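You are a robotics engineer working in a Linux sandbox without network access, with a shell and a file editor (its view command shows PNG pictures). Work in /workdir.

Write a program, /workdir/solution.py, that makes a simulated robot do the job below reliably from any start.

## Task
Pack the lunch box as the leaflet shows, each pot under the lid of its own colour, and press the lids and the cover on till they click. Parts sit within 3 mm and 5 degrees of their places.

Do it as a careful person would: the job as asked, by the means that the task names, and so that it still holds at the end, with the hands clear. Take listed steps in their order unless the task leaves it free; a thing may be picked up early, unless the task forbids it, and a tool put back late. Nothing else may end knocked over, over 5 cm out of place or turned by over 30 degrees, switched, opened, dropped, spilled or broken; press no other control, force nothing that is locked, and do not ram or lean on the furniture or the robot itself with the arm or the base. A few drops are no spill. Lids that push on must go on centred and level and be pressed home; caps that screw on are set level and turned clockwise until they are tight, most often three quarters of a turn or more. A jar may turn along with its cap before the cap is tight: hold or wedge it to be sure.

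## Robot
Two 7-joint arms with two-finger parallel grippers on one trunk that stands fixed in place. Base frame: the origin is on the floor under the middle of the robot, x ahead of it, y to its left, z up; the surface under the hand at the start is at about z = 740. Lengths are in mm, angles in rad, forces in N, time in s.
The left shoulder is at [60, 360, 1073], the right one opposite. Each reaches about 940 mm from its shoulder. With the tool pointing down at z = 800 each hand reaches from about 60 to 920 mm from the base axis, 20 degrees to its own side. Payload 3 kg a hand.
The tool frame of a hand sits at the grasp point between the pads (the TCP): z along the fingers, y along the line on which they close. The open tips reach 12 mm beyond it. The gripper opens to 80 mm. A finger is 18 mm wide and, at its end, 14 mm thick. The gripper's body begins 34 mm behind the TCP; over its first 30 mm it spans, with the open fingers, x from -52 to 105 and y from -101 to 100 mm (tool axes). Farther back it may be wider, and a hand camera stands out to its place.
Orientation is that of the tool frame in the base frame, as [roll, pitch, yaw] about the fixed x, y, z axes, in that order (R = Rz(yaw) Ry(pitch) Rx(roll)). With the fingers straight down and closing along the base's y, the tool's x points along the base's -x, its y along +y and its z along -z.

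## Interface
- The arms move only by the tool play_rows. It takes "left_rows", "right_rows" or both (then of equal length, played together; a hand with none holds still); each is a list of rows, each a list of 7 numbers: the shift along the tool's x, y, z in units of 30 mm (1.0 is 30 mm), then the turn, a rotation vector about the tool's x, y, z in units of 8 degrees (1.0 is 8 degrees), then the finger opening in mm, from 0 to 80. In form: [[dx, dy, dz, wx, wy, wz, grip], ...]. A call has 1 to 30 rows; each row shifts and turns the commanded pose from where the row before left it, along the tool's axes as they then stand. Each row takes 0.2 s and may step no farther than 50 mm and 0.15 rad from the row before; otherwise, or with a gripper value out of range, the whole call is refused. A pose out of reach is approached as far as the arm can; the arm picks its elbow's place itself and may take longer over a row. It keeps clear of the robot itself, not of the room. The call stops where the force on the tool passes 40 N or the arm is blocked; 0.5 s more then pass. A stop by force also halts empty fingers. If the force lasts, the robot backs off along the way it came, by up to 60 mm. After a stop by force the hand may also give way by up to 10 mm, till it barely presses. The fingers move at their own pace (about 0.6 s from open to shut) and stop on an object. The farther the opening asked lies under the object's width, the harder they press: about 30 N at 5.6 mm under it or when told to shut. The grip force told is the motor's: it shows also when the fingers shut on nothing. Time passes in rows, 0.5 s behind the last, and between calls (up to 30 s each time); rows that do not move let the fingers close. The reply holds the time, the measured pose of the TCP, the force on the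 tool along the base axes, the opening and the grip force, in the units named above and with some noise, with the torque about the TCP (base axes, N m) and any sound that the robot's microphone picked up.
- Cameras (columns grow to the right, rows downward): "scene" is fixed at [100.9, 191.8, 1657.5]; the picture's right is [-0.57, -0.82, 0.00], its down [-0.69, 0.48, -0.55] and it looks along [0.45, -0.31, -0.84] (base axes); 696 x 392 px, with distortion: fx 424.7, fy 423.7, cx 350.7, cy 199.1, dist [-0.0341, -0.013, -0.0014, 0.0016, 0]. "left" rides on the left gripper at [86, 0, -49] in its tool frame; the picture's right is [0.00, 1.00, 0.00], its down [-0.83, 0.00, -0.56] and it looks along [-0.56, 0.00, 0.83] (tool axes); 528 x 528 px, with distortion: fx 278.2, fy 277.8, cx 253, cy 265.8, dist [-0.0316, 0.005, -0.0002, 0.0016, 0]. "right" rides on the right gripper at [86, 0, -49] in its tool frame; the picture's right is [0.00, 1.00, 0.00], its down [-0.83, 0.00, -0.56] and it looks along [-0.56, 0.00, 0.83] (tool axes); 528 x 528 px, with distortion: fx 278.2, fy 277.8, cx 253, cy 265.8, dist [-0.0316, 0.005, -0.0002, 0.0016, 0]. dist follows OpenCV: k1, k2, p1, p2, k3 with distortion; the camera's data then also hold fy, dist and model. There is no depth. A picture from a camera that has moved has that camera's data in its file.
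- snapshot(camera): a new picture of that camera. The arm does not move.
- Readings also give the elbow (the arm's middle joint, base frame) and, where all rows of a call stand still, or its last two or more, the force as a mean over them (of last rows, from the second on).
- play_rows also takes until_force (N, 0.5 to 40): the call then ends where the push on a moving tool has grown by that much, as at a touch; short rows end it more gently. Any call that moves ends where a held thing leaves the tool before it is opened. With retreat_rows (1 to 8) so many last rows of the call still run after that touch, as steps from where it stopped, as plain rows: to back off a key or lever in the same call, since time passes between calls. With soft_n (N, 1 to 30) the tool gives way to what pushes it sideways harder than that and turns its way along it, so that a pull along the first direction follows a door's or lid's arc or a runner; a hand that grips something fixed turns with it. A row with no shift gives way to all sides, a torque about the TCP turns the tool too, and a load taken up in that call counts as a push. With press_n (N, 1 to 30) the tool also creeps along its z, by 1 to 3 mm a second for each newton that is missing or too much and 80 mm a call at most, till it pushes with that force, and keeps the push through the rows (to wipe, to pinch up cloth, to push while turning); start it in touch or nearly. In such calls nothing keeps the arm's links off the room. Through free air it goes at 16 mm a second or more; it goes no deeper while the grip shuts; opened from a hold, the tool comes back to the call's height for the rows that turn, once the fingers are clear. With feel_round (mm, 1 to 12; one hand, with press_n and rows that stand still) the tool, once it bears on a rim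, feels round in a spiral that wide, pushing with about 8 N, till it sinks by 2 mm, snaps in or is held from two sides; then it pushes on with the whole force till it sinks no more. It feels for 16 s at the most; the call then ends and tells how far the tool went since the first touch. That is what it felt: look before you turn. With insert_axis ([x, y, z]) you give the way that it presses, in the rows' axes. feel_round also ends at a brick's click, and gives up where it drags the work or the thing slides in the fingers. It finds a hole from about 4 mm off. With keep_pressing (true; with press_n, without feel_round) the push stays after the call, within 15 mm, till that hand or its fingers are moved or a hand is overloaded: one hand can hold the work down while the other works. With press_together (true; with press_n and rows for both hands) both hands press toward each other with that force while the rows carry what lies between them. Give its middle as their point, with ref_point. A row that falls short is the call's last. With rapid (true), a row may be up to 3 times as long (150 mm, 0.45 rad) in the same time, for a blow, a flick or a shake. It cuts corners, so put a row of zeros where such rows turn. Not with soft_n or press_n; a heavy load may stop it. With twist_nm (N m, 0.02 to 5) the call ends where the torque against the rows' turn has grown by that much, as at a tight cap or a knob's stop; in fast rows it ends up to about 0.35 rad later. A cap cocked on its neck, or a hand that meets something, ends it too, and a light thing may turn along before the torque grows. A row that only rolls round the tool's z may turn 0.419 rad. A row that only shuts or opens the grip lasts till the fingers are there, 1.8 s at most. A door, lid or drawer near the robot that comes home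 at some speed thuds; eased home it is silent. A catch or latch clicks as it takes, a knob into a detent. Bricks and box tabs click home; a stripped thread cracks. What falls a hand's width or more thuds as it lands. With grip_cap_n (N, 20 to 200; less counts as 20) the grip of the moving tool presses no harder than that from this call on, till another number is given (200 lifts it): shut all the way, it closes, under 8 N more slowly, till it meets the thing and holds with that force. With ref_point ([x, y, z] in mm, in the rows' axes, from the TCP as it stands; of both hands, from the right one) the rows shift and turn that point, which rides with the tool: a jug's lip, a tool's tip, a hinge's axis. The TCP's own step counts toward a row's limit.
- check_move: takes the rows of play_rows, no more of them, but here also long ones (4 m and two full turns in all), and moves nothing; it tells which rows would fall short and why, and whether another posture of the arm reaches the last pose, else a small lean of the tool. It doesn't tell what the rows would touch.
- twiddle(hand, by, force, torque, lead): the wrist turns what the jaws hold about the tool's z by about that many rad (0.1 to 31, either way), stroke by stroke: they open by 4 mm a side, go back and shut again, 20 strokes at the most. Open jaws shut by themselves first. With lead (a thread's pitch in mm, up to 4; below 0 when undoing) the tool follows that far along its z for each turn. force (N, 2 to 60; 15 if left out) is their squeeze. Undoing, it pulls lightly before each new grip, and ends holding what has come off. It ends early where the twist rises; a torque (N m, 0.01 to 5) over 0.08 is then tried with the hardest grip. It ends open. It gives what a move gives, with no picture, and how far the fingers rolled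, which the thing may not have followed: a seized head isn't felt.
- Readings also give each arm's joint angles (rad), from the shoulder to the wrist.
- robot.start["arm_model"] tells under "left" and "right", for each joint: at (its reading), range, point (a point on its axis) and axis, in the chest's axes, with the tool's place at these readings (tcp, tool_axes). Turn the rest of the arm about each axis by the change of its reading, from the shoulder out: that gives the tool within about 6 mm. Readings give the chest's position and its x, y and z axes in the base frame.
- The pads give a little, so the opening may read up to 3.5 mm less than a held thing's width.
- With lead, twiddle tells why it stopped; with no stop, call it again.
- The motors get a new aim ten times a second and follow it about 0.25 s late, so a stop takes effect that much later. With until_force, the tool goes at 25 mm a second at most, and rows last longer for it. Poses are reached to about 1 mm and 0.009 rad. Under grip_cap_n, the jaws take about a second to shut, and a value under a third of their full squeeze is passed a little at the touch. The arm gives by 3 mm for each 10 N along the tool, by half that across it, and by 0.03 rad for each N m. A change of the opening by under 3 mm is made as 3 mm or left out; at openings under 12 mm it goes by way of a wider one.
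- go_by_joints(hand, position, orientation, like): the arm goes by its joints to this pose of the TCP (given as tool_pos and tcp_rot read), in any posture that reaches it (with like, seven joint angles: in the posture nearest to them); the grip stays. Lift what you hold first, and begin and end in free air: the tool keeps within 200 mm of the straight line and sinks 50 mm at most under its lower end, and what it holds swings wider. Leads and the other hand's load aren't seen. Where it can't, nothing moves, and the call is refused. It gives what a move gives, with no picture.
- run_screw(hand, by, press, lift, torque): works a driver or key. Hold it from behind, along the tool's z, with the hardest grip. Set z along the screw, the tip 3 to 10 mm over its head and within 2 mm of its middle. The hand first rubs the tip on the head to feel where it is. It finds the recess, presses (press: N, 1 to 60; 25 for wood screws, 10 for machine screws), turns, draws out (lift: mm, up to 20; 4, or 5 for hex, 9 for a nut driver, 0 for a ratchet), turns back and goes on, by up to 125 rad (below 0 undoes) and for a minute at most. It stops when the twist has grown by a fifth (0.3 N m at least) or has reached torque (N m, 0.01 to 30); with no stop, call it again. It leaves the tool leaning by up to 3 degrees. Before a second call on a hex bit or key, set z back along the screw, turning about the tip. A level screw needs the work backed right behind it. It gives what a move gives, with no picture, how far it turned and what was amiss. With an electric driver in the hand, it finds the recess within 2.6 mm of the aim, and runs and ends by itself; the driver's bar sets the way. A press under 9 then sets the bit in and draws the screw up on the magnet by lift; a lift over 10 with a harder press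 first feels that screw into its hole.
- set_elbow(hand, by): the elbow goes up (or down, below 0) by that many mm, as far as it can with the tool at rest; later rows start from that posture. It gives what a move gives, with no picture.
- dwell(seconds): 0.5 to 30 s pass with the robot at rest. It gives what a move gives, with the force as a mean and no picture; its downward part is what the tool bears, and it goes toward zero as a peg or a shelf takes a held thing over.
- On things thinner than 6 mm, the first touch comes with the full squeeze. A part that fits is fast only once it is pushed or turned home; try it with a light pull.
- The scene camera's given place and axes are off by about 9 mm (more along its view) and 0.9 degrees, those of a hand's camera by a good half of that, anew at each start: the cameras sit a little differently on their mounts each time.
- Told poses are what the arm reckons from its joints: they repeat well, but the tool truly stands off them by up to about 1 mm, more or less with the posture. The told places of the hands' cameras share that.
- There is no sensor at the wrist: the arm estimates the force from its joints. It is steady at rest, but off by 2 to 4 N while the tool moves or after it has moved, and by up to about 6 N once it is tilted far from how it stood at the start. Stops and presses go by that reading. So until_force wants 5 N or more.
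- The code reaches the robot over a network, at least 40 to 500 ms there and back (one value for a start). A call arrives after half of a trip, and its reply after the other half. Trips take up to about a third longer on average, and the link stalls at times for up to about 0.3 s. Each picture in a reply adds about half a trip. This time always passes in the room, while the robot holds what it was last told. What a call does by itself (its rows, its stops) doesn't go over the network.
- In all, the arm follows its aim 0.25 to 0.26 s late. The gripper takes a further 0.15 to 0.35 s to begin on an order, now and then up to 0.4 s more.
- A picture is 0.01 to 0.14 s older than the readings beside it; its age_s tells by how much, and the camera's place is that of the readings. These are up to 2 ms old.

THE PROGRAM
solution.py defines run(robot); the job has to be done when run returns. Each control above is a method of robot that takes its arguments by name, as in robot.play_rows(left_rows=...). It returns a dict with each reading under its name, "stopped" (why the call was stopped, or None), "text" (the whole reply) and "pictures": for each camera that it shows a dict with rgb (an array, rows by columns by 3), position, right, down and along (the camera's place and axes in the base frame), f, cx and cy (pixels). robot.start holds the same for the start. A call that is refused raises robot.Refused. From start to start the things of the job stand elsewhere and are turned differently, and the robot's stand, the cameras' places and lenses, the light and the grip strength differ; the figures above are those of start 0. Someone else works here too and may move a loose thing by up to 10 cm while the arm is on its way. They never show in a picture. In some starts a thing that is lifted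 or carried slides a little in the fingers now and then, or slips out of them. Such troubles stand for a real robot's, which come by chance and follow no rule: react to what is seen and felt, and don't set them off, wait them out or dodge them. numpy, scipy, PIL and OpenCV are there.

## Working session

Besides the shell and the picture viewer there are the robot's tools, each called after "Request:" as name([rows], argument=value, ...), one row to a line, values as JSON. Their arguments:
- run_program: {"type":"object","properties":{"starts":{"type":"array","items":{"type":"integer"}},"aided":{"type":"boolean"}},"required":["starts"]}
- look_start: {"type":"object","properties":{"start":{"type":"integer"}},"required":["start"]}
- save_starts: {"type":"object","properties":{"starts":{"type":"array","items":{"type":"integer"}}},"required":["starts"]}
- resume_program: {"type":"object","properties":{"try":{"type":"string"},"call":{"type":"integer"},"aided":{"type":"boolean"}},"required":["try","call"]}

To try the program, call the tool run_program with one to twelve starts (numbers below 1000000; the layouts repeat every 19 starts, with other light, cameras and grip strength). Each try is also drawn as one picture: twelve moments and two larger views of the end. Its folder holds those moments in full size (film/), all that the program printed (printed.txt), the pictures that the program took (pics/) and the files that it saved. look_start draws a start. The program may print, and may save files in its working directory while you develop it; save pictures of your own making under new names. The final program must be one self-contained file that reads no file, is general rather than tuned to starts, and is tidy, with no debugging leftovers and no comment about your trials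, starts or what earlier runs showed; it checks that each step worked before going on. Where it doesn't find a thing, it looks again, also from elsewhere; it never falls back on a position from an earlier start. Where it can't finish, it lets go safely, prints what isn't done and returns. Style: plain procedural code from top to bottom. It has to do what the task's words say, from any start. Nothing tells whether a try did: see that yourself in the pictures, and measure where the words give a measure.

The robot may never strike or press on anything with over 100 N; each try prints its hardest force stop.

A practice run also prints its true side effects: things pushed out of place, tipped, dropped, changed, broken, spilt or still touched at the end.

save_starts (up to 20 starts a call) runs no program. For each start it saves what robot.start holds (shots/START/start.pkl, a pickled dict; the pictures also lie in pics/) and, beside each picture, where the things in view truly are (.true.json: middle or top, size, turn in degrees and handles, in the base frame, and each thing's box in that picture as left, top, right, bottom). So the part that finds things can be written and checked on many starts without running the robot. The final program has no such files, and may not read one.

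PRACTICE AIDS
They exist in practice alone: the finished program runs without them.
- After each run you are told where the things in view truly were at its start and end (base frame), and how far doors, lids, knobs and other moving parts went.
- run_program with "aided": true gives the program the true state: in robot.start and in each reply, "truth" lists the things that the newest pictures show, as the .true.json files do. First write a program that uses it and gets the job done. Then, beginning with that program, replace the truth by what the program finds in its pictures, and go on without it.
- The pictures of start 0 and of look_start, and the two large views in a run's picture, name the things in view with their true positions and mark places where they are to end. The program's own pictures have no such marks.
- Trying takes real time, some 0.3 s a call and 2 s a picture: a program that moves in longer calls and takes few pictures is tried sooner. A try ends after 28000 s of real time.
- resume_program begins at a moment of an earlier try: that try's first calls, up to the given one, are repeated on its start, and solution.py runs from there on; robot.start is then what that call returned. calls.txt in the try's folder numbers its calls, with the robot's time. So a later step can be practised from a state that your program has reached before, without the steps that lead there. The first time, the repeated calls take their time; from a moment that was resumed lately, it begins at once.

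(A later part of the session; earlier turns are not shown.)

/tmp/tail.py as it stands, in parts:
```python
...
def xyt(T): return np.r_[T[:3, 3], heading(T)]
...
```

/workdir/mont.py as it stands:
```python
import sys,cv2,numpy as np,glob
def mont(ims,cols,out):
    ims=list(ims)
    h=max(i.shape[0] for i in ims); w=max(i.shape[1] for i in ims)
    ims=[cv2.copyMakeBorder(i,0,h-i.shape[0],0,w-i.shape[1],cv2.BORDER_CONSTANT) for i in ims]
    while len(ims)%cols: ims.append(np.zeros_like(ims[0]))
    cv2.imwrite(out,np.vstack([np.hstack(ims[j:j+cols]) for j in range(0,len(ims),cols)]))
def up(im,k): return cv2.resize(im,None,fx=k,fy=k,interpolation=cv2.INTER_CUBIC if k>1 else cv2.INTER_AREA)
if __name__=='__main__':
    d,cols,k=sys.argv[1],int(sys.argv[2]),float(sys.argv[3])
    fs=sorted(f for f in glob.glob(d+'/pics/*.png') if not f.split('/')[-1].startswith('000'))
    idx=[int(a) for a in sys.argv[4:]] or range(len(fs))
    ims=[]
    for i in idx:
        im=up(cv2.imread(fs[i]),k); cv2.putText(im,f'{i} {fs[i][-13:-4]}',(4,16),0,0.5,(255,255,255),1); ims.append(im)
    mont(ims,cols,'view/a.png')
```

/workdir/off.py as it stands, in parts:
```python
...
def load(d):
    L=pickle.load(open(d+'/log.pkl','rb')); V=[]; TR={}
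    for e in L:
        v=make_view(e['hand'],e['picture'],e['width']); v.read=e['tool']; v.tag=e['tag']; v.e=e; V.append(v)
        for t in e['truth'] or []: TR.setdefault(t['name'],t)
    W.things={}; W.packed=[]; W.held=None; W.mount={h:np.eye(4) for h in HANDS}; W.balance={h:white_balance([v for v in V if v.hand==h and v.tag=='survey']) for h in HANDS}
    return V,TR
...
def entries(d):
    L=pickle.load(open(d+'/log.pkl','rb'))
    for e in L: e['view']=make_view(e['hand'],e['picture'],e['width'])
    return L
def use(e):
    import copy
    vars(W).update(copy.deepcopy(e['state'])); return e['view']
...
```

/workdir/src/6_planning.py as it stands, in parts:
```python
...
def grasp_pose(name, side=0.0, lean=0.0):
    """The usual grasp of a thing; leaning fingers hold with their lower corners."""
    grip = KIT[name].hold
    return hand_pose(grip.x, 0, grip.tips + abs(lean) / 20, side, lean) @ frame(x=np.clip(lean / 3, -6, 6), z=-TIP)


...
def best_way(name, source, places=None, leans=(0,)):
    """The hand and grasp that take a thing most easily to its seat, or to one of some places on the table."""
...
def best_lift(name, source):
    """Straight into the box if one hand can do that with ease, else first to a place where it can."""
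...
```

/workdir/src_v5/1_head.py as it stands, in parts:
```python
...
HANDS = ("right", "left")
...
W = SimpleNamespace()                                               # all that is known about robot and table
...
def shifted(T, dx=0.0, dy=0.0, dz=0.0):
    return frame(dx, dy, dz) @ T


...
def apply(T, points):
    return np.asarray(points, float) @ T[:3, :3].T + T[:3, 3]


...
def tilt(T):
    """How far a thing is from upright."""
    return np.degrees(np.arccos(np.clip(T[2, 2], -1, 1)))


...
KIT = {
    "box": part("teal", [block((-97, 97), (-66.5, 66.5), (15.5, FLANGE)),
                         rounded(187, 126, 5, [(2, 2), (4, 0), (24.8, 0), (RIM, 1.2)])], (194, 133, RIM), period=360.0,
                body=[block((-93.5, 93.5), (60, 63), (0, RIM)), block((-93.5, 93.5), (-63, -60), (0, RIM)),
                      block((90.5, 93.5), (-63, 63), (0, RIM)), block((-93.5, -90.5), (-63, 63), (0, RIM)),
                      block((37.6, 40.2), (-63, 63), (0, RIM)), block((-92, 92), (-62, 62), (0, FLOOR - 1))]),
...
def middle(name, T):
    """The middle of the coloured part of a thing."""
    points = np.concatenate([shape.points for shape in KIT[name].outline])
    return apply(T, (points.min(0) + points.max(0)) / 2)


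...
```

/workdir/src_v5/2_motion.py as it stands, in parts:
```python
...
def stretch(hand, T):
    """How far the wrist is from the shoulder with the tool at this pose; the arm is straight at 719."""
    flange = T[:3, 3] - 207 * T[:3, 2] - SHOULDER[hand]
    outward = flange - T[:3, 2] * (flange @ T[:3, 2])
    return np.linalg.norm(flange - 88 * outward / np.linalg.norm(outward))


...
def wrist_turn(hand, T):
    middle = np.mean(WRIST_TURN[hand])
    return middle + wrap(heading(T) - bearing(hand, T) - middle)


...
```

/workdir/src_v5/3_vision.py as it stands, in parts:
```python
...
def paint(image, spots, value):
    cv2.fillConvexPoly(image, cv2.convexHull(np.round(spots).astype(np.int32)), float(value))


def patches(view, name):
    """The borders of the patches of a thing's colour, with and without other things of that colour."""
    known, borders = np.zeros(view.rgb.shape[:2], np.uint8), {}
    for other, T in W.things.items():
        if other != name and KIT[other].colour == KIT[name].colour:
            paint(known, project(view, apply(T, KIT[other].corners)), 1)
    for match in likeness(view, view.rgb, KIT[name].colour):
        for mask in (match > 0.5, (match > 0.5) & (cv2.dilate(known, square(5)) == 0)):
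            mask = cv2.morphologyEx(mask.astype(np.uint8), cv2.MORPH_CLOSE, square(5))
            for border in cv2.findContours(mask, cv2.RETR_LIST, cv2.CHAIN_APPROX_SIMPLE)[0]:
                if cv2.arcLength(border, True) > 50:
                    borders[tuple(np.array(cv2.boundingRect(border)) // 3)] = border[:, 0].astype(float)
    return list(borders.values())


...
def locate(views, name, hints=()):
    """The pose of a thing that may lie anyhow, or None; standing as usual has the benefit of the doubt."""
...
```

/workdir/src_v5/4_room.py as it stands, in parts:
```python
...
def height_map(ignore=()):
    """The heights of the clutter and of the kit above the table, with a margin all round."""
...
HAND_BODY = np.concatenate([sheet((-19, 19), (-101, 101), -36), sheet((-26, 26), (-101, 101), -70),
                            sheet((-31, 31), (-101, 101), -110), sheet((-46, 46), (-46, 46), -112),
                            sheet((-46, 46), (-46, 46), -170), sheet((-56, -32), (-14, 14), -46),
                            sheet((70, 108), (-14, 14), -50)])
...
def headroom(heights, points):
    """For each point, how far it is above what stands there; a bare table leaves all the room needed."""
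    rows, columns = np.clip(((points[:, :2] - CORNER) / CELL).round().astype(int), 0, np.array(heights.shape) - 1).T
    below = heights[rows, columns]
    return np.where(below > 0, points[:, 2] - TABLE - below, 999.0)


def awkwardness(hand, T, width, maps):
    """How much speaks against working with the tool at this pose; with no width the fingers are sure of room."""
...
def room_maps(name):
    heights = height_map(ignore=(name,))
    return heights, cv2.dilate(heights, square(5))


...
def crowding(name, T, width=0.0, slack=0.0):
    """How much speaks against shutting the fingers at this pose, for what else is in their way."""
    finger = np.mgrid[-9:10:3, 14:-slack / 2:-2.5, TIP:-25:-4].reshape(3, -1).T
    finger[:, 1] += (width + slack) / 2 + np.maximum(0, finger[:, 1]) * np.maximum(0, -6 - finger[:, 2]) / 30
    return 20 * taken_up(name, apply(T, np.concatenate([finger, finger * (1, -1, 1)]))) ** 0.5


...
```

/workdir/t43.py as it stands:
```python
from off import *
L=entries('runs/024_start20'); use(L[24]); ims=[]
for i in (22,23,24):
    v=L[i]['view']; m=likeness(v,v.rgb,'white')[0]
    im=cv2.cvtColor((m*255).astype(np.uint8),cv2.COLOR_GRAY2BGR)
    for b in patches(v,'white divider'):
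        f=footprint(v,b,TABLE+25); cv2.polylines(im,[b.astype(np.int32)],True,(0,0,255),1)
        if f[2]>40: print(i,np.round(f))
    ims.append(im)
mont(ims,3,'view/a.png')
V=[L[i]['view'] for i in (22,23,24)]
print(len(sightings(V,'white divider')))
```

View /workdir/view/a.png

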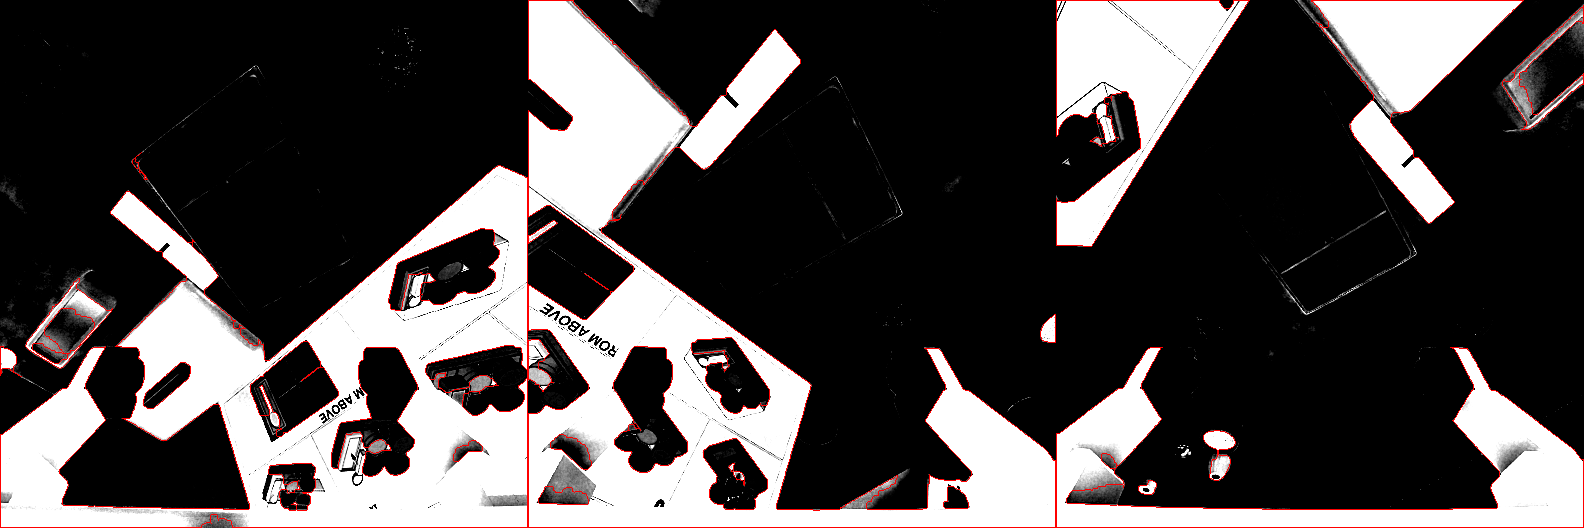

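```bash
cd /workdir && python3 - <<'E'
import re
p='src/3_vision.py'; s=open(p).read()
s=s.replace('''    """The borders of the patches of a thing's colour, with and without other things of that colour."""''','''    """The borders of the patches of a thing's colour, with and without other things that are alike or pale."""''')
s=s.replace('''        if other != name and KIT[other].colour == KIT[name].colour:
            paint(known''','''        if other != name and (KIT[other].colour == KIT[name].colour or other in ("cover", "ice pack")):
            paint(known''')
open(p,'w').write(s)
E
cat >> t43.py <<'E'
T=locate(V,'white divider'); print(xyt(T),tilt(T),middle('white divider',T))
E
python3 t43.py | tail -2; grep -n -E 'spoon' runs/024_start22/dev.txt | cut -c1-150 | tail -40; python3 sh.py runs/024_start22 1 3 93 94 95 102 104 107
```

```text
3
[ 651.66 -180.    742.   -176.16] 90.00000000005687 [ 650.71 -195.98  742.  ]
731:TAKE spoon right pack cost 18 slant 0/0 w 12 [ 520. -475.  740.  -25.] 
735:SPOT spoon True 0.98/140 change [-0.6 -0.3  0.  -0.1] err [ 0.5 -0.7  0. ] tilt 0/0
743:SLIP spoon
776:FOUND spoon pics 93-101 [ 511. -438.  740.   23.] err [ 0.3 -0.4  0. ] tilt 0/0  5s
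777:TAKE spoon right drag cost 252 slant 0/0 w 0 [ 511. -438.  740.   23.] 
781:SPOT spoon True 0.71/164 change [ 0.  -0.3  0.   0.1] err [ 0.4 -0.7  0. ] tilt 0/0
787:TAKE spoon right drag cost 246 slant 0/0 w 0 [ 438. -469.  740.   23.] 
792:SPOT spoon True 0.68/160 change [ 3.4 -2.1  0.  -0.2] err [ 0.6 -1.   0. ] tilt 0/0
798:TAKE spoon right drag cost 275 slant 28/28 w 0 [ 363. -461.  740.   23.] 
803:SPOT spoon True 0.75/171 change [ 2.9 -1.3  0.   0.2] err [ 0.2 -0.4  0. ] tilt 0/0
809:TAKE spoon right drag cost 275 slant 28/28 w 0 [ 364. -462.  740.   23.] 
814:SPOT spoon True 0.72/169 change [-0.2 -0.   0.   0.2] err [-0.2 -0.7  0. ] tilt 0/0
820:TAKE spoon right drag cost 58 slant 28/28 w 0 [ 320. -457.  740.   23.] 
825:SPOT spoon True 0.95/174 change [ 4.2 -3.8  0.  -0.5] err [-0.2 -0.5  0. ] tilt 0/0
831:TAKE spoon left pack cost 6 slant 0/0 w 12 [ 295. -384.  740.   22.] 
838:SPOT spoon False 0.00/111 change [0. 0. 0. 0.] err [-8.5 19.   0. ] tilt 0/0
866:FOUND spoon pics 108-116 [ 303. -404.  740.   23.] err [ 0.4 -1.1  0. ] tilt 0/0  6s
867:TAKE spoon left drag cost 48 slant 18/18 w 0 [ 303. -404.  740.   23.] 
872:SPOT spoon True 0.66/41 change [-0.6 -0.1  0.   0.9] err [-0.2 -1.4  0. ] tilt 0/0
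873:TAKE spoon left drag cost 49 slant 18/18 w 0 [ 303. -404.  740.   24.] 
878:SPOT spoon True 0.71/38 change [-0.5  0.8  0.  -1.1] err [-0.9 -0.9  0. ] tilt 0/0
879:TAKE spoon left drag cost 49 slant 18/18 w 0 [ 302. -404.  740.   23.] 
884:SPOT spoon True 0.75/36 change [ 0.2 -0.2  0.   0.5] err [-0.7 -1.   0. ] tilt 0/0
885:TAKE spoon left drag cost 49 slant 18/18 w 0 [ 302. -404.  740.   23.] 
890:SPOT spoon True 0.68/161 change [ 0.7 -1.4  0.  -0.1] err [ 0.6 -1.9  0. ] tilt 0/0
896:TAKE spoon left pack cost 5 slant 0/0 w 12 [ 287. -369.  740.   23.] 
901:SPOT spoon True 1.00/127 change [-0.3  2.8  0.  -0.3] err [ 0.1 -1.   0. ] tilt 0/0
910:HOLD spoon [ 0.1  0.2  0.  -0.2] 0.97/59 err [ 0.8 -1.3 -0.6] tilt 0/0
917:spoon short by 0.4
924:PLACED spoon [ 0.06 -0.69] 0.80/84
938:PLACED spoon [-0.98 -0.32] 0.94/150
```

View /workdir/view/a.png

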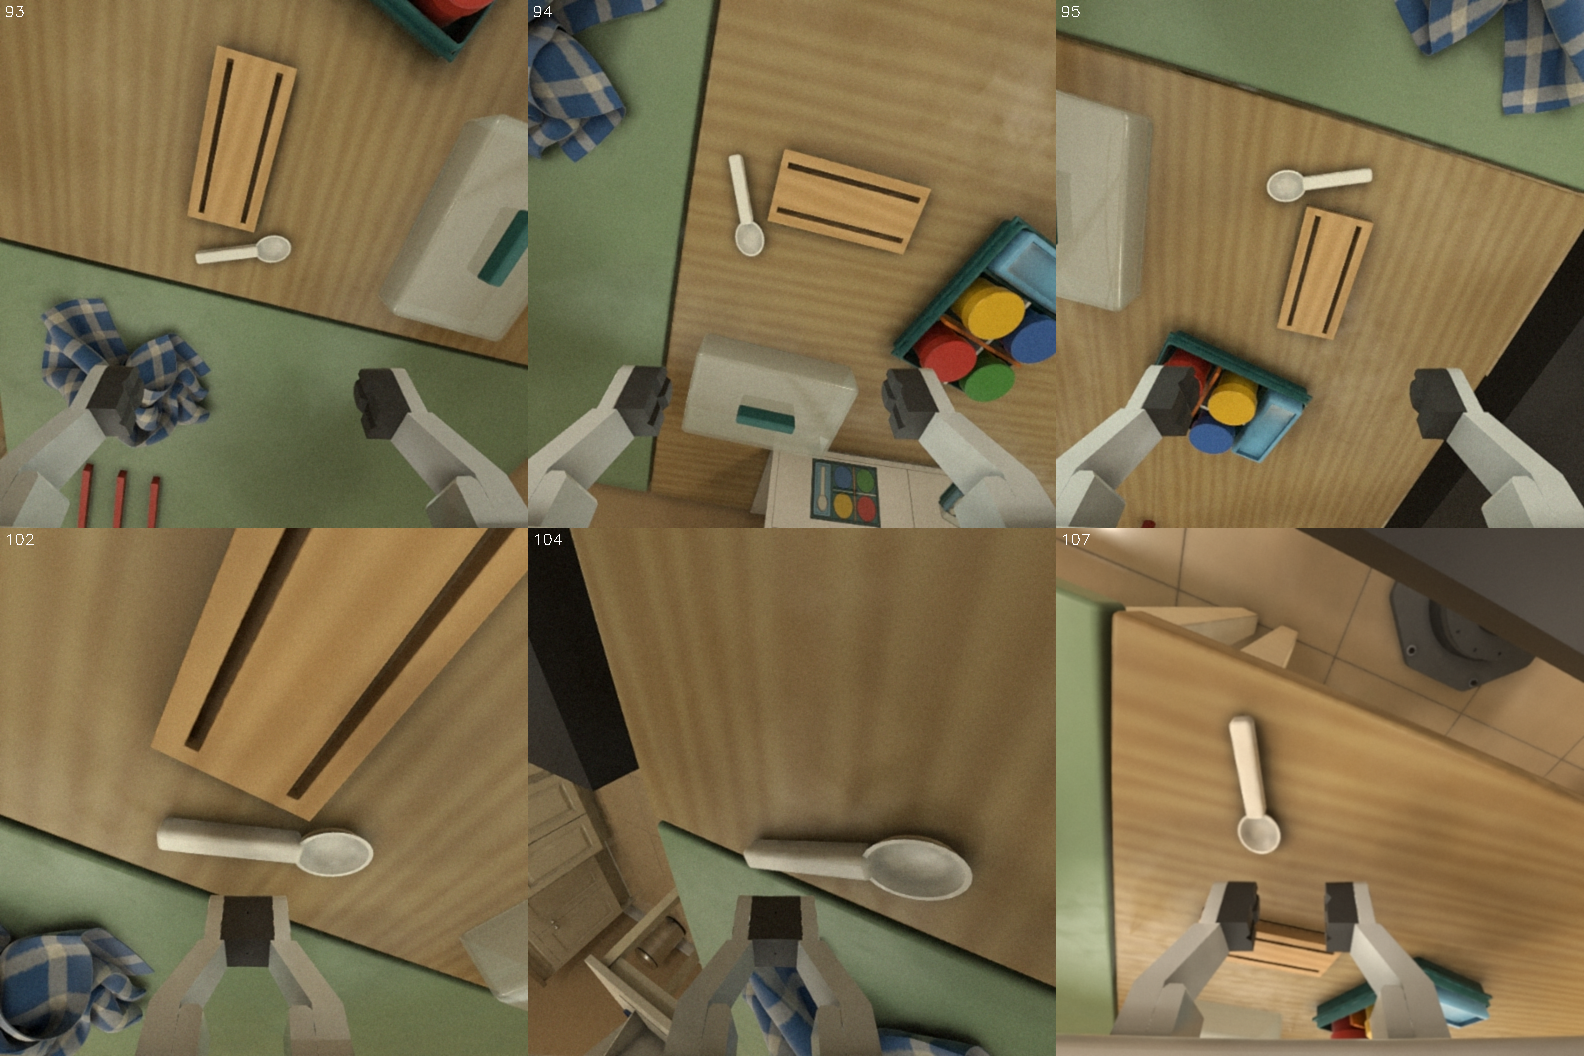

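```bash
cd /workdir && cat > t44.py <<'E'
from off import *
d='runs/024_start22'; L=entries(d); W.clutter=pickle.load(open(d+'/states.pkl','rb'))[1]
use(L[102]); W.failed=[]; n='spoon'; T=W.things[n]
h=height_map(); im=cv2.applyColorMap(np.clip(h*3,0,255).astype(np.uint8),cv2.COLORMAP_JET); im[h==0]=0
mont([up(im[::-1,::-1].copy(),4)],1,'view/a.png')
maps=room_maps(n)
for hand in HANDS:
  for side in (0,180):
    g=grasp_pose(n,side); P=T@g
    print(hand,side,'awk',awkwardness(hand,P,24,maps),awkwardness(hand,P,0,maps),'crowd',crowding(n,P,12,10),'stretch',stretch(hand,P),wrist_turn(hand,P),[headroom(m,apply(P,HAND_BODY)).min() for m in maps])
for P in (T,shifted(T,-73,-31),shifted(T,-148,-23)):
  w=best_way(n,P); print(w.hand,w.cost); w=best_lift(n,P); print(w.kind,w.hand,w.cost)
E
python3 t44.py; sed -n 777,832p runs/024_start22/dev.txt | cut -c1-210
```

```text
right 0 awk 56.22340833019841 0.12340833019841058 crowd 0.0 stretch 382.9108225245506 32.65916698015894 [np.float64(42.5), np.float64(42.5)]
right 180 awk inf inf crowd 0.0 stretch 382.9108225245506 212.65916698015894 [np.float64(42.5), np.float64(42.5)]
left 0 awk inf inf crowd 0.0 stretch 835.7198965077783 83.30877898478423 [np.float64(42.5), np.float64(42.5)]
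left 180 awk inf inf crowd 0.0 stretch 835.7198965077783 -96.6912210152158 [np.float64(42.5), np.float64(42.5)]
right inf
pack right inf
right inf
pack right inf
right inf
pack right inf
TAKE spoon right drag cost 252 slant 0/0 w 0 [ 511. -438.  740.   23.] 
  [656] approach>travel>move r n=30 pos [ 504.2 -440.4  846.3] F [ 1.7 -0.6  0.9] w 0.0 26.7
  [657] approach>travel>move r n=3 pos [ 504.2 -440.9  791.8] F [0.5 0.7 0.6] w 0.0 27.1
  [658] PIC 102 drag>approach>approach
SPOT spoon True 0.71/164 change [ 0.  -0.3  0.   0.1] err [ 0.4 -0.7  0. ] tilt 0/0
  [659] deliver>drag>move r n=4 pos [ 504.4 -441.3  772.1] F [0. 2. 1.] w 0.0 26.6
  [660] deliver>drag>lower r n=25 pos [ 504.7 -441.6  765.3] F [0.5 1.4 0.3] w 0.0 26.9 stopped in row 11 (right hand): the force on the tool changed by as much as was asked; the commanded pose now 
  [661] deliver>drag>move r n=2 pos [ 504.7 -441.5  765.2] F [-0.8  2.1  5.8] w 0.0 27.2
  [662] deliver>drag>move r n=21 pos [ 430.9 -472.2  765.3] F [3.9 2.  6.6] w 0.0 26.5
  [663] drag>rise>move r n=6 pos [ 429.6 -472.4  803.5] F [ 2.1  0.5 -0.4] w 0.0 26.9
TAKE spoon right drag cost 246 slant 0/0 w 0 [ 438. -469.  740.   23.] 
  [664] approach>travel>move r n=2 pos [ 429.6 -472.3  808.1] F [ 2.1  0.  -0.4] w 0.0 26.5
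  [665] approach>travel>move r n=2 pos [ 429.7 -467.7  808.1] F [ 1.6  0.4 -0.2] w 0.0 26.6
  [666] approach>travel>move r n=2 pos [ 429.6 -467.9  791.9] F [ 1.3  0.5 -0.4] w 0.0 26.7
  [667] PIC 103 drag>approach>approach
SPOT spoon True 0.68/160 change [ 3.4 -2.1  0.  -0.2] err [ 0.6 -1.   0. ] tilt 0/0
  [668] deliver>drag>move r n=4 pos [ 433.8 -468.1  771.8] F [ 2.  -0.3  0.7] w 0.0 27.0
  [669] deliver>drag>lower r n=25 pos [ 433.2 -468.1  765.1] F [2.1 0.2 0.9] w 0.0 26.7 stopped in row 10 (right hand): the force on the tool changed by as much as was asked; the commanded pose now 
  [670] deliver>drag>move r n=2 pos [ 433.3 -468.1  765.1] F [1.  1.2 6.8] w 0.0 27.0
  [671] deliver>drag>move r n=21 pos [ 354.7 -459.4  765.2] F [5.4 0.6 7.4] w 0.0 26.5
  [672] drag>rise>move r n=6 pos [ 354.  -458.5  802.8] F [ 1.1 -1.   0.4] w 0.0 27.1
TAKE spoon right drag cost 275 slant 28/28 w 0 [ 363. -461.  740.   23.] 
  [673] approach>travel>move r n=2 pos [ 354.1 -458.5  814.1] F [ 1.3 -0.1  0.2] w 0.0 26.7
  [674] approach>travel>move r n=9 pos [ 360.4 -460.6  813.9] F [0.3 1.5 1.1] w 0.0 26.9
  [675] approach>travel>move r n=2 pos [ 360.2 -460.3  790.3] F [1.8 2.1 0.1] w 0.0 26.3
  [676] PIC 104 drag>approach>approach
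SPOT spoon True 0.75/171 change [ 2.9 -1.3  0.   0.2] err [ 0.2 -0.4  0. ] tilt 0/0
  [677] deliver>drag>move r n=3 pos [ 352.4 -460.2  777. ] F [2.3 1.5 0.2] w 0.0 26.5
  [678] deliver>drag>lower r n=24 pos [ 352.9 -460.3  770.1] F [1.3 1.  1.4] w 0.0 26.9 stopped in row 10 (right hand): the force on the tool changed by as much as was asked; the commanded pose now 
  [679] deliver>drag>move r n=2 pos [ 352.9 -460.2  770. ] F [-0.3  1.7  8.1] w 0.0 26.8
  [680] deliver>drag>move r n=22 pos [ 350.7 -460.4  769.9] F [1.7 1.6 3.8] w 0.0 26.5 stopped in row 3 (right hand): the force on the tool changed by as much as was asked; the commanded pose now l
  [681] drag>rise>move r n=6 pos [ 350.5 -460.4  808.2] F [1.9 1.3 0.1] w 0.0 26.5
TAKE spoon right drag cost 275 slant 28/28 w 0 [ 364. -462.  740.   23.] 
  [682] approach>travel>move r n=2 pos [ 350.4 -460.6  812.6] F [ 1.7  0.6 -0.7] w 0.0 27.2
  [683] approach>travel>move r n=2 pos [ 360.7 -459.7  812.3] F [ 1.2  0.6 -0.4] w 0.0 26.6
  [684] approach>travel>move r n=2 pos [ 360.6 -459.7  788.8] F [0.9 0.4 0.1] w 0.0 26.6
  [685] PIC 105 drag>approach>approach
SPOT spoon True 0.72/169 change [-0.2 -0.   0.   0.2] err [-0.2 -0.7  0. ] tilt 0/0
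  [686] deliver>drag>move r n=4 pos [ 349.7 -459.8  775. ] F [1.5 1.3 1.3] w 0.0 26.5
  [687] deliver>drag>lower r n=22 pos [ 349.2 -459.8  769.8] F [1.3 1.  1.4] w 0.0 27.3 stopped in row 8 (right hand): the force on the tool changed by as much as was asked; the commanded pose now l
  [688] deliver>drag>move r n=2 pos [ 349.2 -459.8  769.7] F [-0.2  1.9  8.1] w 0.0 26.8
  [689] deliver>drag>move r n=21 pos [ 305.8 -454.7  771.3] F [2.1 1.3 1.6] w 0.0 0.1 stops so far: 1, the hardest at 40 N stopped in row 13 (right hand): the force on the tool passed its limit at 40 N (the rea
  [690] drag>rise>move r n=6 pos [ 305.8 -454.2  810. ] F [ 0.4  1.  -0.8] w 0.0 0.1 stops so far: 1, the hardest at 40 N
TAKE spoon right drag cost 58 slant 28/28 w 0 [ 320. -457.  740.   23.] 
  [691] approach>travel>move r n=2 pos [ 306.  -454.4  813.1] F [0.4 1.6 0.2] w 0.0 0.1 stops so far: 1, the hardest at 40 N
  [692] approach>travel>move r n=27 pos [ 321.5 -450.6  813.6] F [0.8 0.9 1. ] w 0.0 0.2 stops so far: 1, the hardest at 40 N
  [693] approach>travel>move r n=2 pos [ 321.5 -450.3  789.7] F [1.3 2.6 1.1] w 0.0 0.2 stops so far: 1, the hardest at 40 N
  [694] PIC 106 drag>approach>approach
SPOT spoon True 0.95/174 change [ 4.2 -3.8  0.  -0.5] err [-0.2 -0.5  0. ] tilt 0/0
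  [695] deliver>drag>move r n=3 pos [ 317.6 -446.5  776.3] F [2.  0.7 0.2] w 0.0 0.0 stops so far: 1, the hardest at 40 N
  [696] deliver>drag>lower r n=24 pos [ 318.4 -447.3  770.6] F [1.7 1.6 0.8] w 0.0 0.0 stops so far: 1, the hardest at 40 N stopped in row 9 (right hand): the force on the tool changed by as much as was asked; 
  [697] deliver>drag>move r n=2 pos [ 318.3 -446.8  770.6] F [1.8 0.5 3.9] w 0.0 0.0 stops so far: 1, the hardest at 40 N
  [698] deliver>drag>move r n=22 pos [ 287.  -372.3  769.3] F [1.4 0.8 0.6] w 0.0 0.0 stops so far: 1, the hardest at 40 N
  [699] drag>rise>move r n=6 pos [ 286.7 -372.6  809.8] F [1.6 1.  0.4] w 0.0 0.0 stops so far: 1, the hardest at 40 N
TAKE spoon left pack cost 6 slant 0/0 w 12 [ 295. -384.  740.   22.] 
  [700] take_turn>park>move r n=20 pos [ 377.8 -599.6 1020.3] F [-0.1  0.8  0.1] w 0.0 0.0 stops so far: 1, the hardest at 40 N
```

View /workdir/view/a.png

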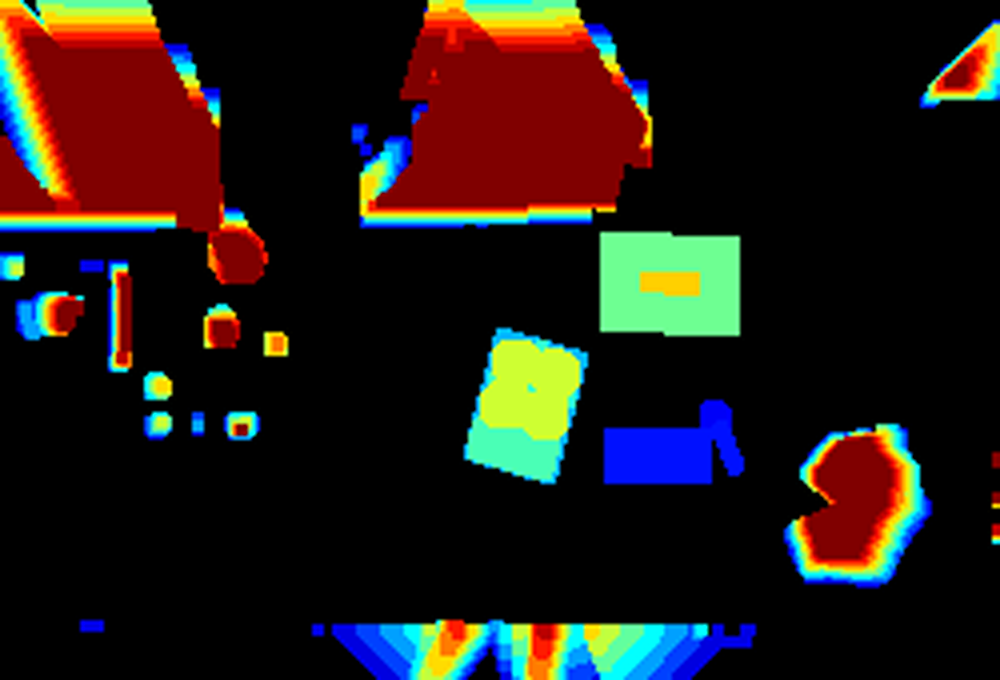

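```bash
cd /workdir && for a in "24 350 364" "26 703 716" "30 290 302"; do set -- $a; echo "== $1"; awk -v a=$2 -v b=$3 '{ if (match($0,/^  \[[0-9]+\]/)) { n=substr($0,4,RLENGTH-4)+0; if (n>=a && n<=b) print substr($0,1,250) } }' runs/024_start$1/dev.txt | sed 's/stops so far: [0-9]*, the hardest at 40 N//'; done; grep -n -B14 'HANDED False' runs/024_start32/dev.txt | cut -c1-220| sed 's/stops so far: [0-9]*, the hardest at 40 N//'; grep -n -B14 'HANDED False' runs/024_start24/dev.txt | tail -15| cut -c1-220| sed 's/stops so far: [0-9]*, the hardest at 40 N//'
```

```text
== 24
  [350] flip>take>line_up r n=4 pos [499.8  68.1 767.4] F [ 0.2  1.8 -0.8] w 67.9 0.1
  [351] flip>take>lower r n=5 pos [499.7  67.6 753.3] F [ 2.4  1.3 -1.1] w 67.9 0.0
  [352] take>shut_on>set_grip r n=3 pos [499.6  67.7 753.4] F [ 2.5  1.3 -1.2] w 54.2 40.4
  [353] flip>rise>move r n=7 pos [499.9  68.  777.8] F [ 2.9  1.7 -3.2] w 54.2 40.7
  [354] hand_over>travel>move r n=4 pos [500.1  67.7 839.2] F [ 0.6  0.9 -3.4] w 54.2 40.5
  [355] hand_over>travel>move r n=10 pos [ 499.8 -178.1  837.5] F [ 1.7  0.  -0.8] w 54.2 40.9
  [356] hand_over>travel>move l n=15 pos [ 501.9  179.5 1021.1] F [ 1.9 -0.7  1.2] w 80.0 0.1
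  [357] hand_over>travel>move l n=7 pos [500.  179.7 841.3] F [ 2.5 -0.7  0. ] w 80.0 0.1
  [358] hand_over>hand_over>move r n=13 pos [502.5 -15.4 840.7] F [-0.7  2.9 -0.6] w 54.2 40.9  stopped in row 13 (right hand): the force on the tool passed its limit at 40 N (the readings are from after th
  [359] hand_over>hand_over>set_grip l n=3 pos [500.1 179.5 841.3] F [ 1.8 -0.5  0.7] w 80.0 0.0 
  [360] hand_over>hand_over>move l n=11 pos [500.2 179.7 841.5] F [ 1.9 -0.6  1.5] w 80.0 0.0 
  [361] hand_over>hand_over>move r n=12 pos [ 500.3 -177.4  838.9] F [-0.4 -0.2 -2.1] w 54.2 40.6 
  [362] take_turn>park>move l n=21 pos [ 382.7  562.  1022.2] F [ 0.9 -1.3  1.6] w 80.0 0.1 
  [363] set_aside>travel>move r n=6 pos [484.7 -58.1 838.6] F [ 1.1 -0.3 -0.9] w 54.2 40.2 
  [364] set_aside>travel>move r n=4 pos [485.  -57.8 772.4] F [ 0.7 -0.6 -3.5] w 54.2 40.8 
== 26
  [703] flip>take>line_up r n=4 pos [ 476.6 -185.3  767.6] F [ 3.1 -2.1 -1.4] w 23.6 0.0
  [704] flip>take>lower r n=4 pos [ 477.1 -184.4  758.5] F [ 2.2 -1.5 -1.2] w 23.6 0.1
  [705] take>shut_on>set_grip r n=3 pos [ 477.1 -184.5  758.5] F [ 2.1 -1.6 -1.3] w 11.2 27.8
  [706] flip>rise>move r n=7 pos [ 477.  -185.1  782.6] F [ 1.5 -1.9 -4.9] w 11.2 27.9
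  [707] hand_over>travel>move r n=3 pos [ 476.7 -185.2  823.2] F [ 2.2 -0.4 -3.4] w 11.2 28.1
  [708] hand_over>travel>move r n=11 pos [ 492.8 -183.9  823.3] F [-0.3 -1.8 -3. ] w 11.2 27.6
  [709] hand_over>travel>move l n=15 pos [ 505.7  180.8 1018.9] F [-0.5 -2.7  0.3] w 35.6 0.0
  [710] hand_over>travel>move l n=7 pos [505.1 181.2 855.1] F [-0.1 -4.2 -1.4] w 35.6 0.1
  [711] hand_over>hand_over>move r n=13 pos [493.1 -36.9 824.3] F [ 2.  -4.4 -5.1] w 11.2 27.8  stopped in row 12 (right hand): the force on the tool passed its limit at 40 N (the readings are from after th
  [712] hand_over>hand_over>set_grip l n=3 pos [505.2 181.2 854.9] F [ 0.4 -1.2 -2. ] w 51.8 0.0 
  [713] hand_over>hand_over>move l n=11 pos [505.  180.9 855. ] F [ 0.1 -4.5  0.5] w 51.8 0.0 
  [714] hand_over>hand_over>move r n=11 pos [ 491.7 -182.1  824. ] F [ 3.  -0.7 -2.1] w 11.2 28.1 
  [715] take_turn>park>move l n=21 pos [ 377.8  559.9 1019.4] F [-1.5 -2.  -2.4] w 51.8 0.0 
  [716] set_aside>travel>move r n=6 pos [485.7 -55.7 823.8] F [ 1.3 -3.6 -5. ] w 11.2 28.5 
== 30
  [290] take>shut_on>set_grip l n=3 pos [798.2 229.3 753.9] F [ 0.9  0.7 -2. ] w 54.3 42.7
  [291] flip>rise>move l n=7 pos [798.2 229.8 778.2] F [ 0.9  0.3 -1.6] w 54.3 43.4
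  [292] hand_over>travel>move l n=4 pos [798.5 229.8 839.7] F [-0.1 -0.4  0.3] w 54.3 42.5
  [293] hand_over>travel>move l n=13 pos [498.3 177.9 840. ] F [ 1.4  0.1 -1.8] w 54.3 42.7
  [294] hand_over>travel>move r n=16 pos [ 499.7 -177.7 1019.6] F [-0.5 -4.  -2.4] w 79.8 0.0
  [295] hand_over>travel>move r n=7 pos [ 499.5 -178.1  839.3] F [ 2.  -0.3  0.4] w 79.8 0.1
  [296] hand_over>hand_over>move l n=13 pos [498.8   7.3 841. ] F [ 0.2  1.  -1.6] w 54.3 42.5
  [297] hand_over>hand_over>move r n=16 pos [ 499.1 -113.2  841. ] F [-1.5 -0.8 -0.6] w 79.8 0.0  stopped in row 13 (right hand): the force on the tool passed its limit at 40 N (the readings are from after th
  [298] hand_over>hand_over>set_grip r n=3 pos [ 499.1 -113.3  841.1] F [-1.7 -0.6 -0.3] w 79.8 0.0 
  [299] hand_over>hand_over>move r n=17 pos [ 499.6 -177.4  840.8] F [ 0.1 -2.1 -0.1] w 79.8 0.0 
  [300] hand_over>hand_over>move l n=13 pos [498.2 176.9 840.6] F [ 1.9 -0.7 -2.3] w 54.3 42.9 
  [301] take_turn>park>move r n=22 pos [ 379.4 -600.  1020.1] F [ 0.7 -0.1 -0.1] w 79.8 0.0 
  [302] set_aside>travel>move l n=11 pos [484.3 -57.3 840.9] F [ 0.6  0.  -0.5] w 54.3 42.6 
636-  [540] take>line_up>move r n=3 pos [599.1   3.8 777.5] F [ 1.2 -2.7 -1.5] w 67.9 0.0 
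637-  [541] flip>take>line_up r n=4 pos [599.5   3.9 767.9] F [ 0.3 -2.  -1.9] w 67.9 0.3 
638-  [542] flip>take>lower r n=5 pos [599.    3.  753.9] F [ 0.8 -1.2 -3.1] w 67.9 0.1 
639-  [543] take>shut_on>set_grip r n=3 pos [598.9   3.7 754. ] F [ 0.6 -0.2 -2.1] w 54.9 35.1 
640-  [544] flip>rise>move r n=7 pos [599.    4.2 777.8] F [ 0.4 -1.6 -3.2] w 54.9 35.1 
641-  [545] hand_over>travel>move r n=4 pos [600.3   3.4 839.8] F [-0.5 -1.2 -2.4] w 54.9 34.9 
642-  [546] hand_over>travel>move r n=8 pos [ 499.4 -178.6  840.9] F [-0.6 -0.3 -2.4] w 54.9 33.8 
643-  [547] hand_over>travel>move l n=15 pos [ 499.8  178.9 1020.7] F [-0.2 -0.5  1.3] w 79.6 0.1 
644-  [548] hand_over>travel>move l n=7 pos [498.9 178.8 840.7] F [1.8 0.8 1.9] w 79.6 0.1 
645-  [549] hand_over>hand_over>move r n=13 pos [501.8 -11.4 844.9] F [-0.2 -1.6 -2.3] w 54.9 35.0  stopped in row 13 (right hand): the force on the tool passed its limit at 40 N (the 
646-  [550] hand_over>hand_over>set_grip l n=3 pos [499.3 179.  840.9] F [1.6 0.3 1.8] w 79.6 0.0 
647-  [551] hand_over>hand_over>move l n=11 pos [499.2 178.5 841.1] F [ 0.9 -0.1  2.5] w 79.6 0.0 
648-  [552] hand_over>hand_over>move r n=12 pos [ 499.3 -178.9  839. ] F [ 0.4  0.4 -2. ] w 54.3 32.6 
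649-  [553] take_turn>park>move l n=21 pos [ 378.2  560.8 1019.7] F [ 0.5 -0.1 -0.2] w 79.6 0.1 
650:HANDED False
--
848-  [723] flip>take>line_up r n=4 pos [ 553.2 -526.1  766.2] F [-1.2 -0.5 -0.4] w 23.7 0.1 
849-  [724] flip>take>lower r n=3 pos [ 553.2 -525.8  757.4] F [ 0.2 -1.2 -2.4] w 23.7 0.0 
850-  [725] take>shut_on>set_grip r n=3 pos [ 553.2 -525.9  757.4] F [ 0.3 -1.3 -2.5] w 11.2 34.5 
851-  [726] flip>rise>move r n=7 pos [ 552.8 -526.   781.6] F [-0.4 -0.5 -2.5] w 11.2 35.2 
852-  [727] hand_over>travel>move r n=4 pos [ 552.6 -526.5  853.6] F [-0.8 -1.5 -3.7] w 10.9 34.9 
853-  [728] hand_over>travel>move r n=13 pos [ 507.7 -181.5  854.3] F [-0.5 -1.3 -1.7] w 10.9 35.2 
854-  [729] hand_over>travel>move l n=15 pos [ 488.9  181.3 1021.2] F [0.4 2.5 0.4] w 35.6 0.0 
855-  [730] hand_over>travel>move l n=8 pos [488.8 181.1 824.5] F [1.4 0.2 0.7] w 35.6 0.0 
856-  [731] hand_over>hand_over>move r n=13 pos [508.3 -11.7 854.3] F [ 0.2 -3.3 -2.2] w 10.9 35.1 
857-  [732] hand_over>hand_over>move l n=16 pos [491.3 120.6 824. ] F [-1.2  0.5  3.5] w 35.6 0.0  stopped in row 12 (left hand): the force on the tool passed its limit at 40 N (the re
858-  [733] hand_over>hand_over>set_grip l n=3 pos [491.4 120.8 824. ] F [-1.1  0.4  3.5] w 51.5 0.1 
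859-  [734] hand_over>hand_over>move l n=16 pos [491.5 181.7 823.9] F [-0.2 -0.1  1.6] w 51.5 0.0 
860-  [735] hand_over>hand_over>move r n=13 pos [ 507.3 -181.5  854.8] F [-0.6 -1.  -2. ] w 10.9 34.9 
861-  [736] take_turn>park>move l n=22 pos [ 378.3  560.9 1019.9] F [ 0.5 -0.7  0.6] w 51.5 0.1 
862:HANDED False
698-  [586] flip>take>line_up r n=4 pos [ 423.  -204.4  768.6] F [ 0.4  0.6 -1.5] w 23.8 0.1 
699-  [587] flip>take>lower r n=4 pos [ 423.2 -204.5  758. ] F [ 1.8  0.7 -2.6] w 23.8 0.1 
700-  [588] take>shut_on>set_grip r n=3 pos [ 423.2 -204.5  758.1] F [ 1.9  0.7 -2.5] w 11.0 41.3 
701-  [589] flip>rise>move r n=7 pos [ 422.7 -204.5  781.7] F [-0.3  2.  -2. ] w 11.0 41.1 
702-  [590] hand_over>travel>move r n=4 pos [ 422.5 -204.2  856. ] F [ 2.1  0.5 -2. ] w 11.0 40.8 
703-  [591] hand_over>travel>move r n=8 pos [ 507.7 -181.2  855.4] F [ 1.3 -0.6 -2.9] w 11.0 40.9 
704-  [592] hand_over>travel>move l n=15 pos [ 490.3  182.4 1021.6] F [ 1.8 -0.2  0.2] w 36.5 0.1 
705-  [593] hand_over>travel>move l n=8 pos [489.  182.7 825.6] F [ 1.3 -0.2  0.9] w 36.5 0.0 
706-  [594] hand_over>hand_over>move r n=13 pos [507.1 -11.2 854.5] F [ 2.8 -2.4 -2.3] w 11.0 40.9 
707-  [595] hand_over>hand_over>move l n=16 pos [487.3 120.5 825.7] F [-3.  -0.5 -0.8] w 36.5 0.1  stopped in row 12 (left hand): the force on the tool passed its limit at 40 N (the re
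708-  [596] hand_over>hand_over>set_grip l n=3 pos [487.4 120.6 825.7] F [-2.9  0.1 -2.7] w 52.5 0.0 
709-  [597] hand_over>hand_over>move l n=16 pos [491.  182.4 825.1] F [ 0.8 -0.3  0.9] w 52.5 0.0 
710-  [598] hand_over>hand_over>move r n=13 pos [ 508.2 -181.   856.1] F [ 3.3  0.2 -2.2] w 11.0 40.4 
711-  [599] take_turn>park>move l n=22 pos [ 379.9  560.6 1020.4] F [0.3 1.  0.8] w 52.5 0.1 
712:HANDED False
```

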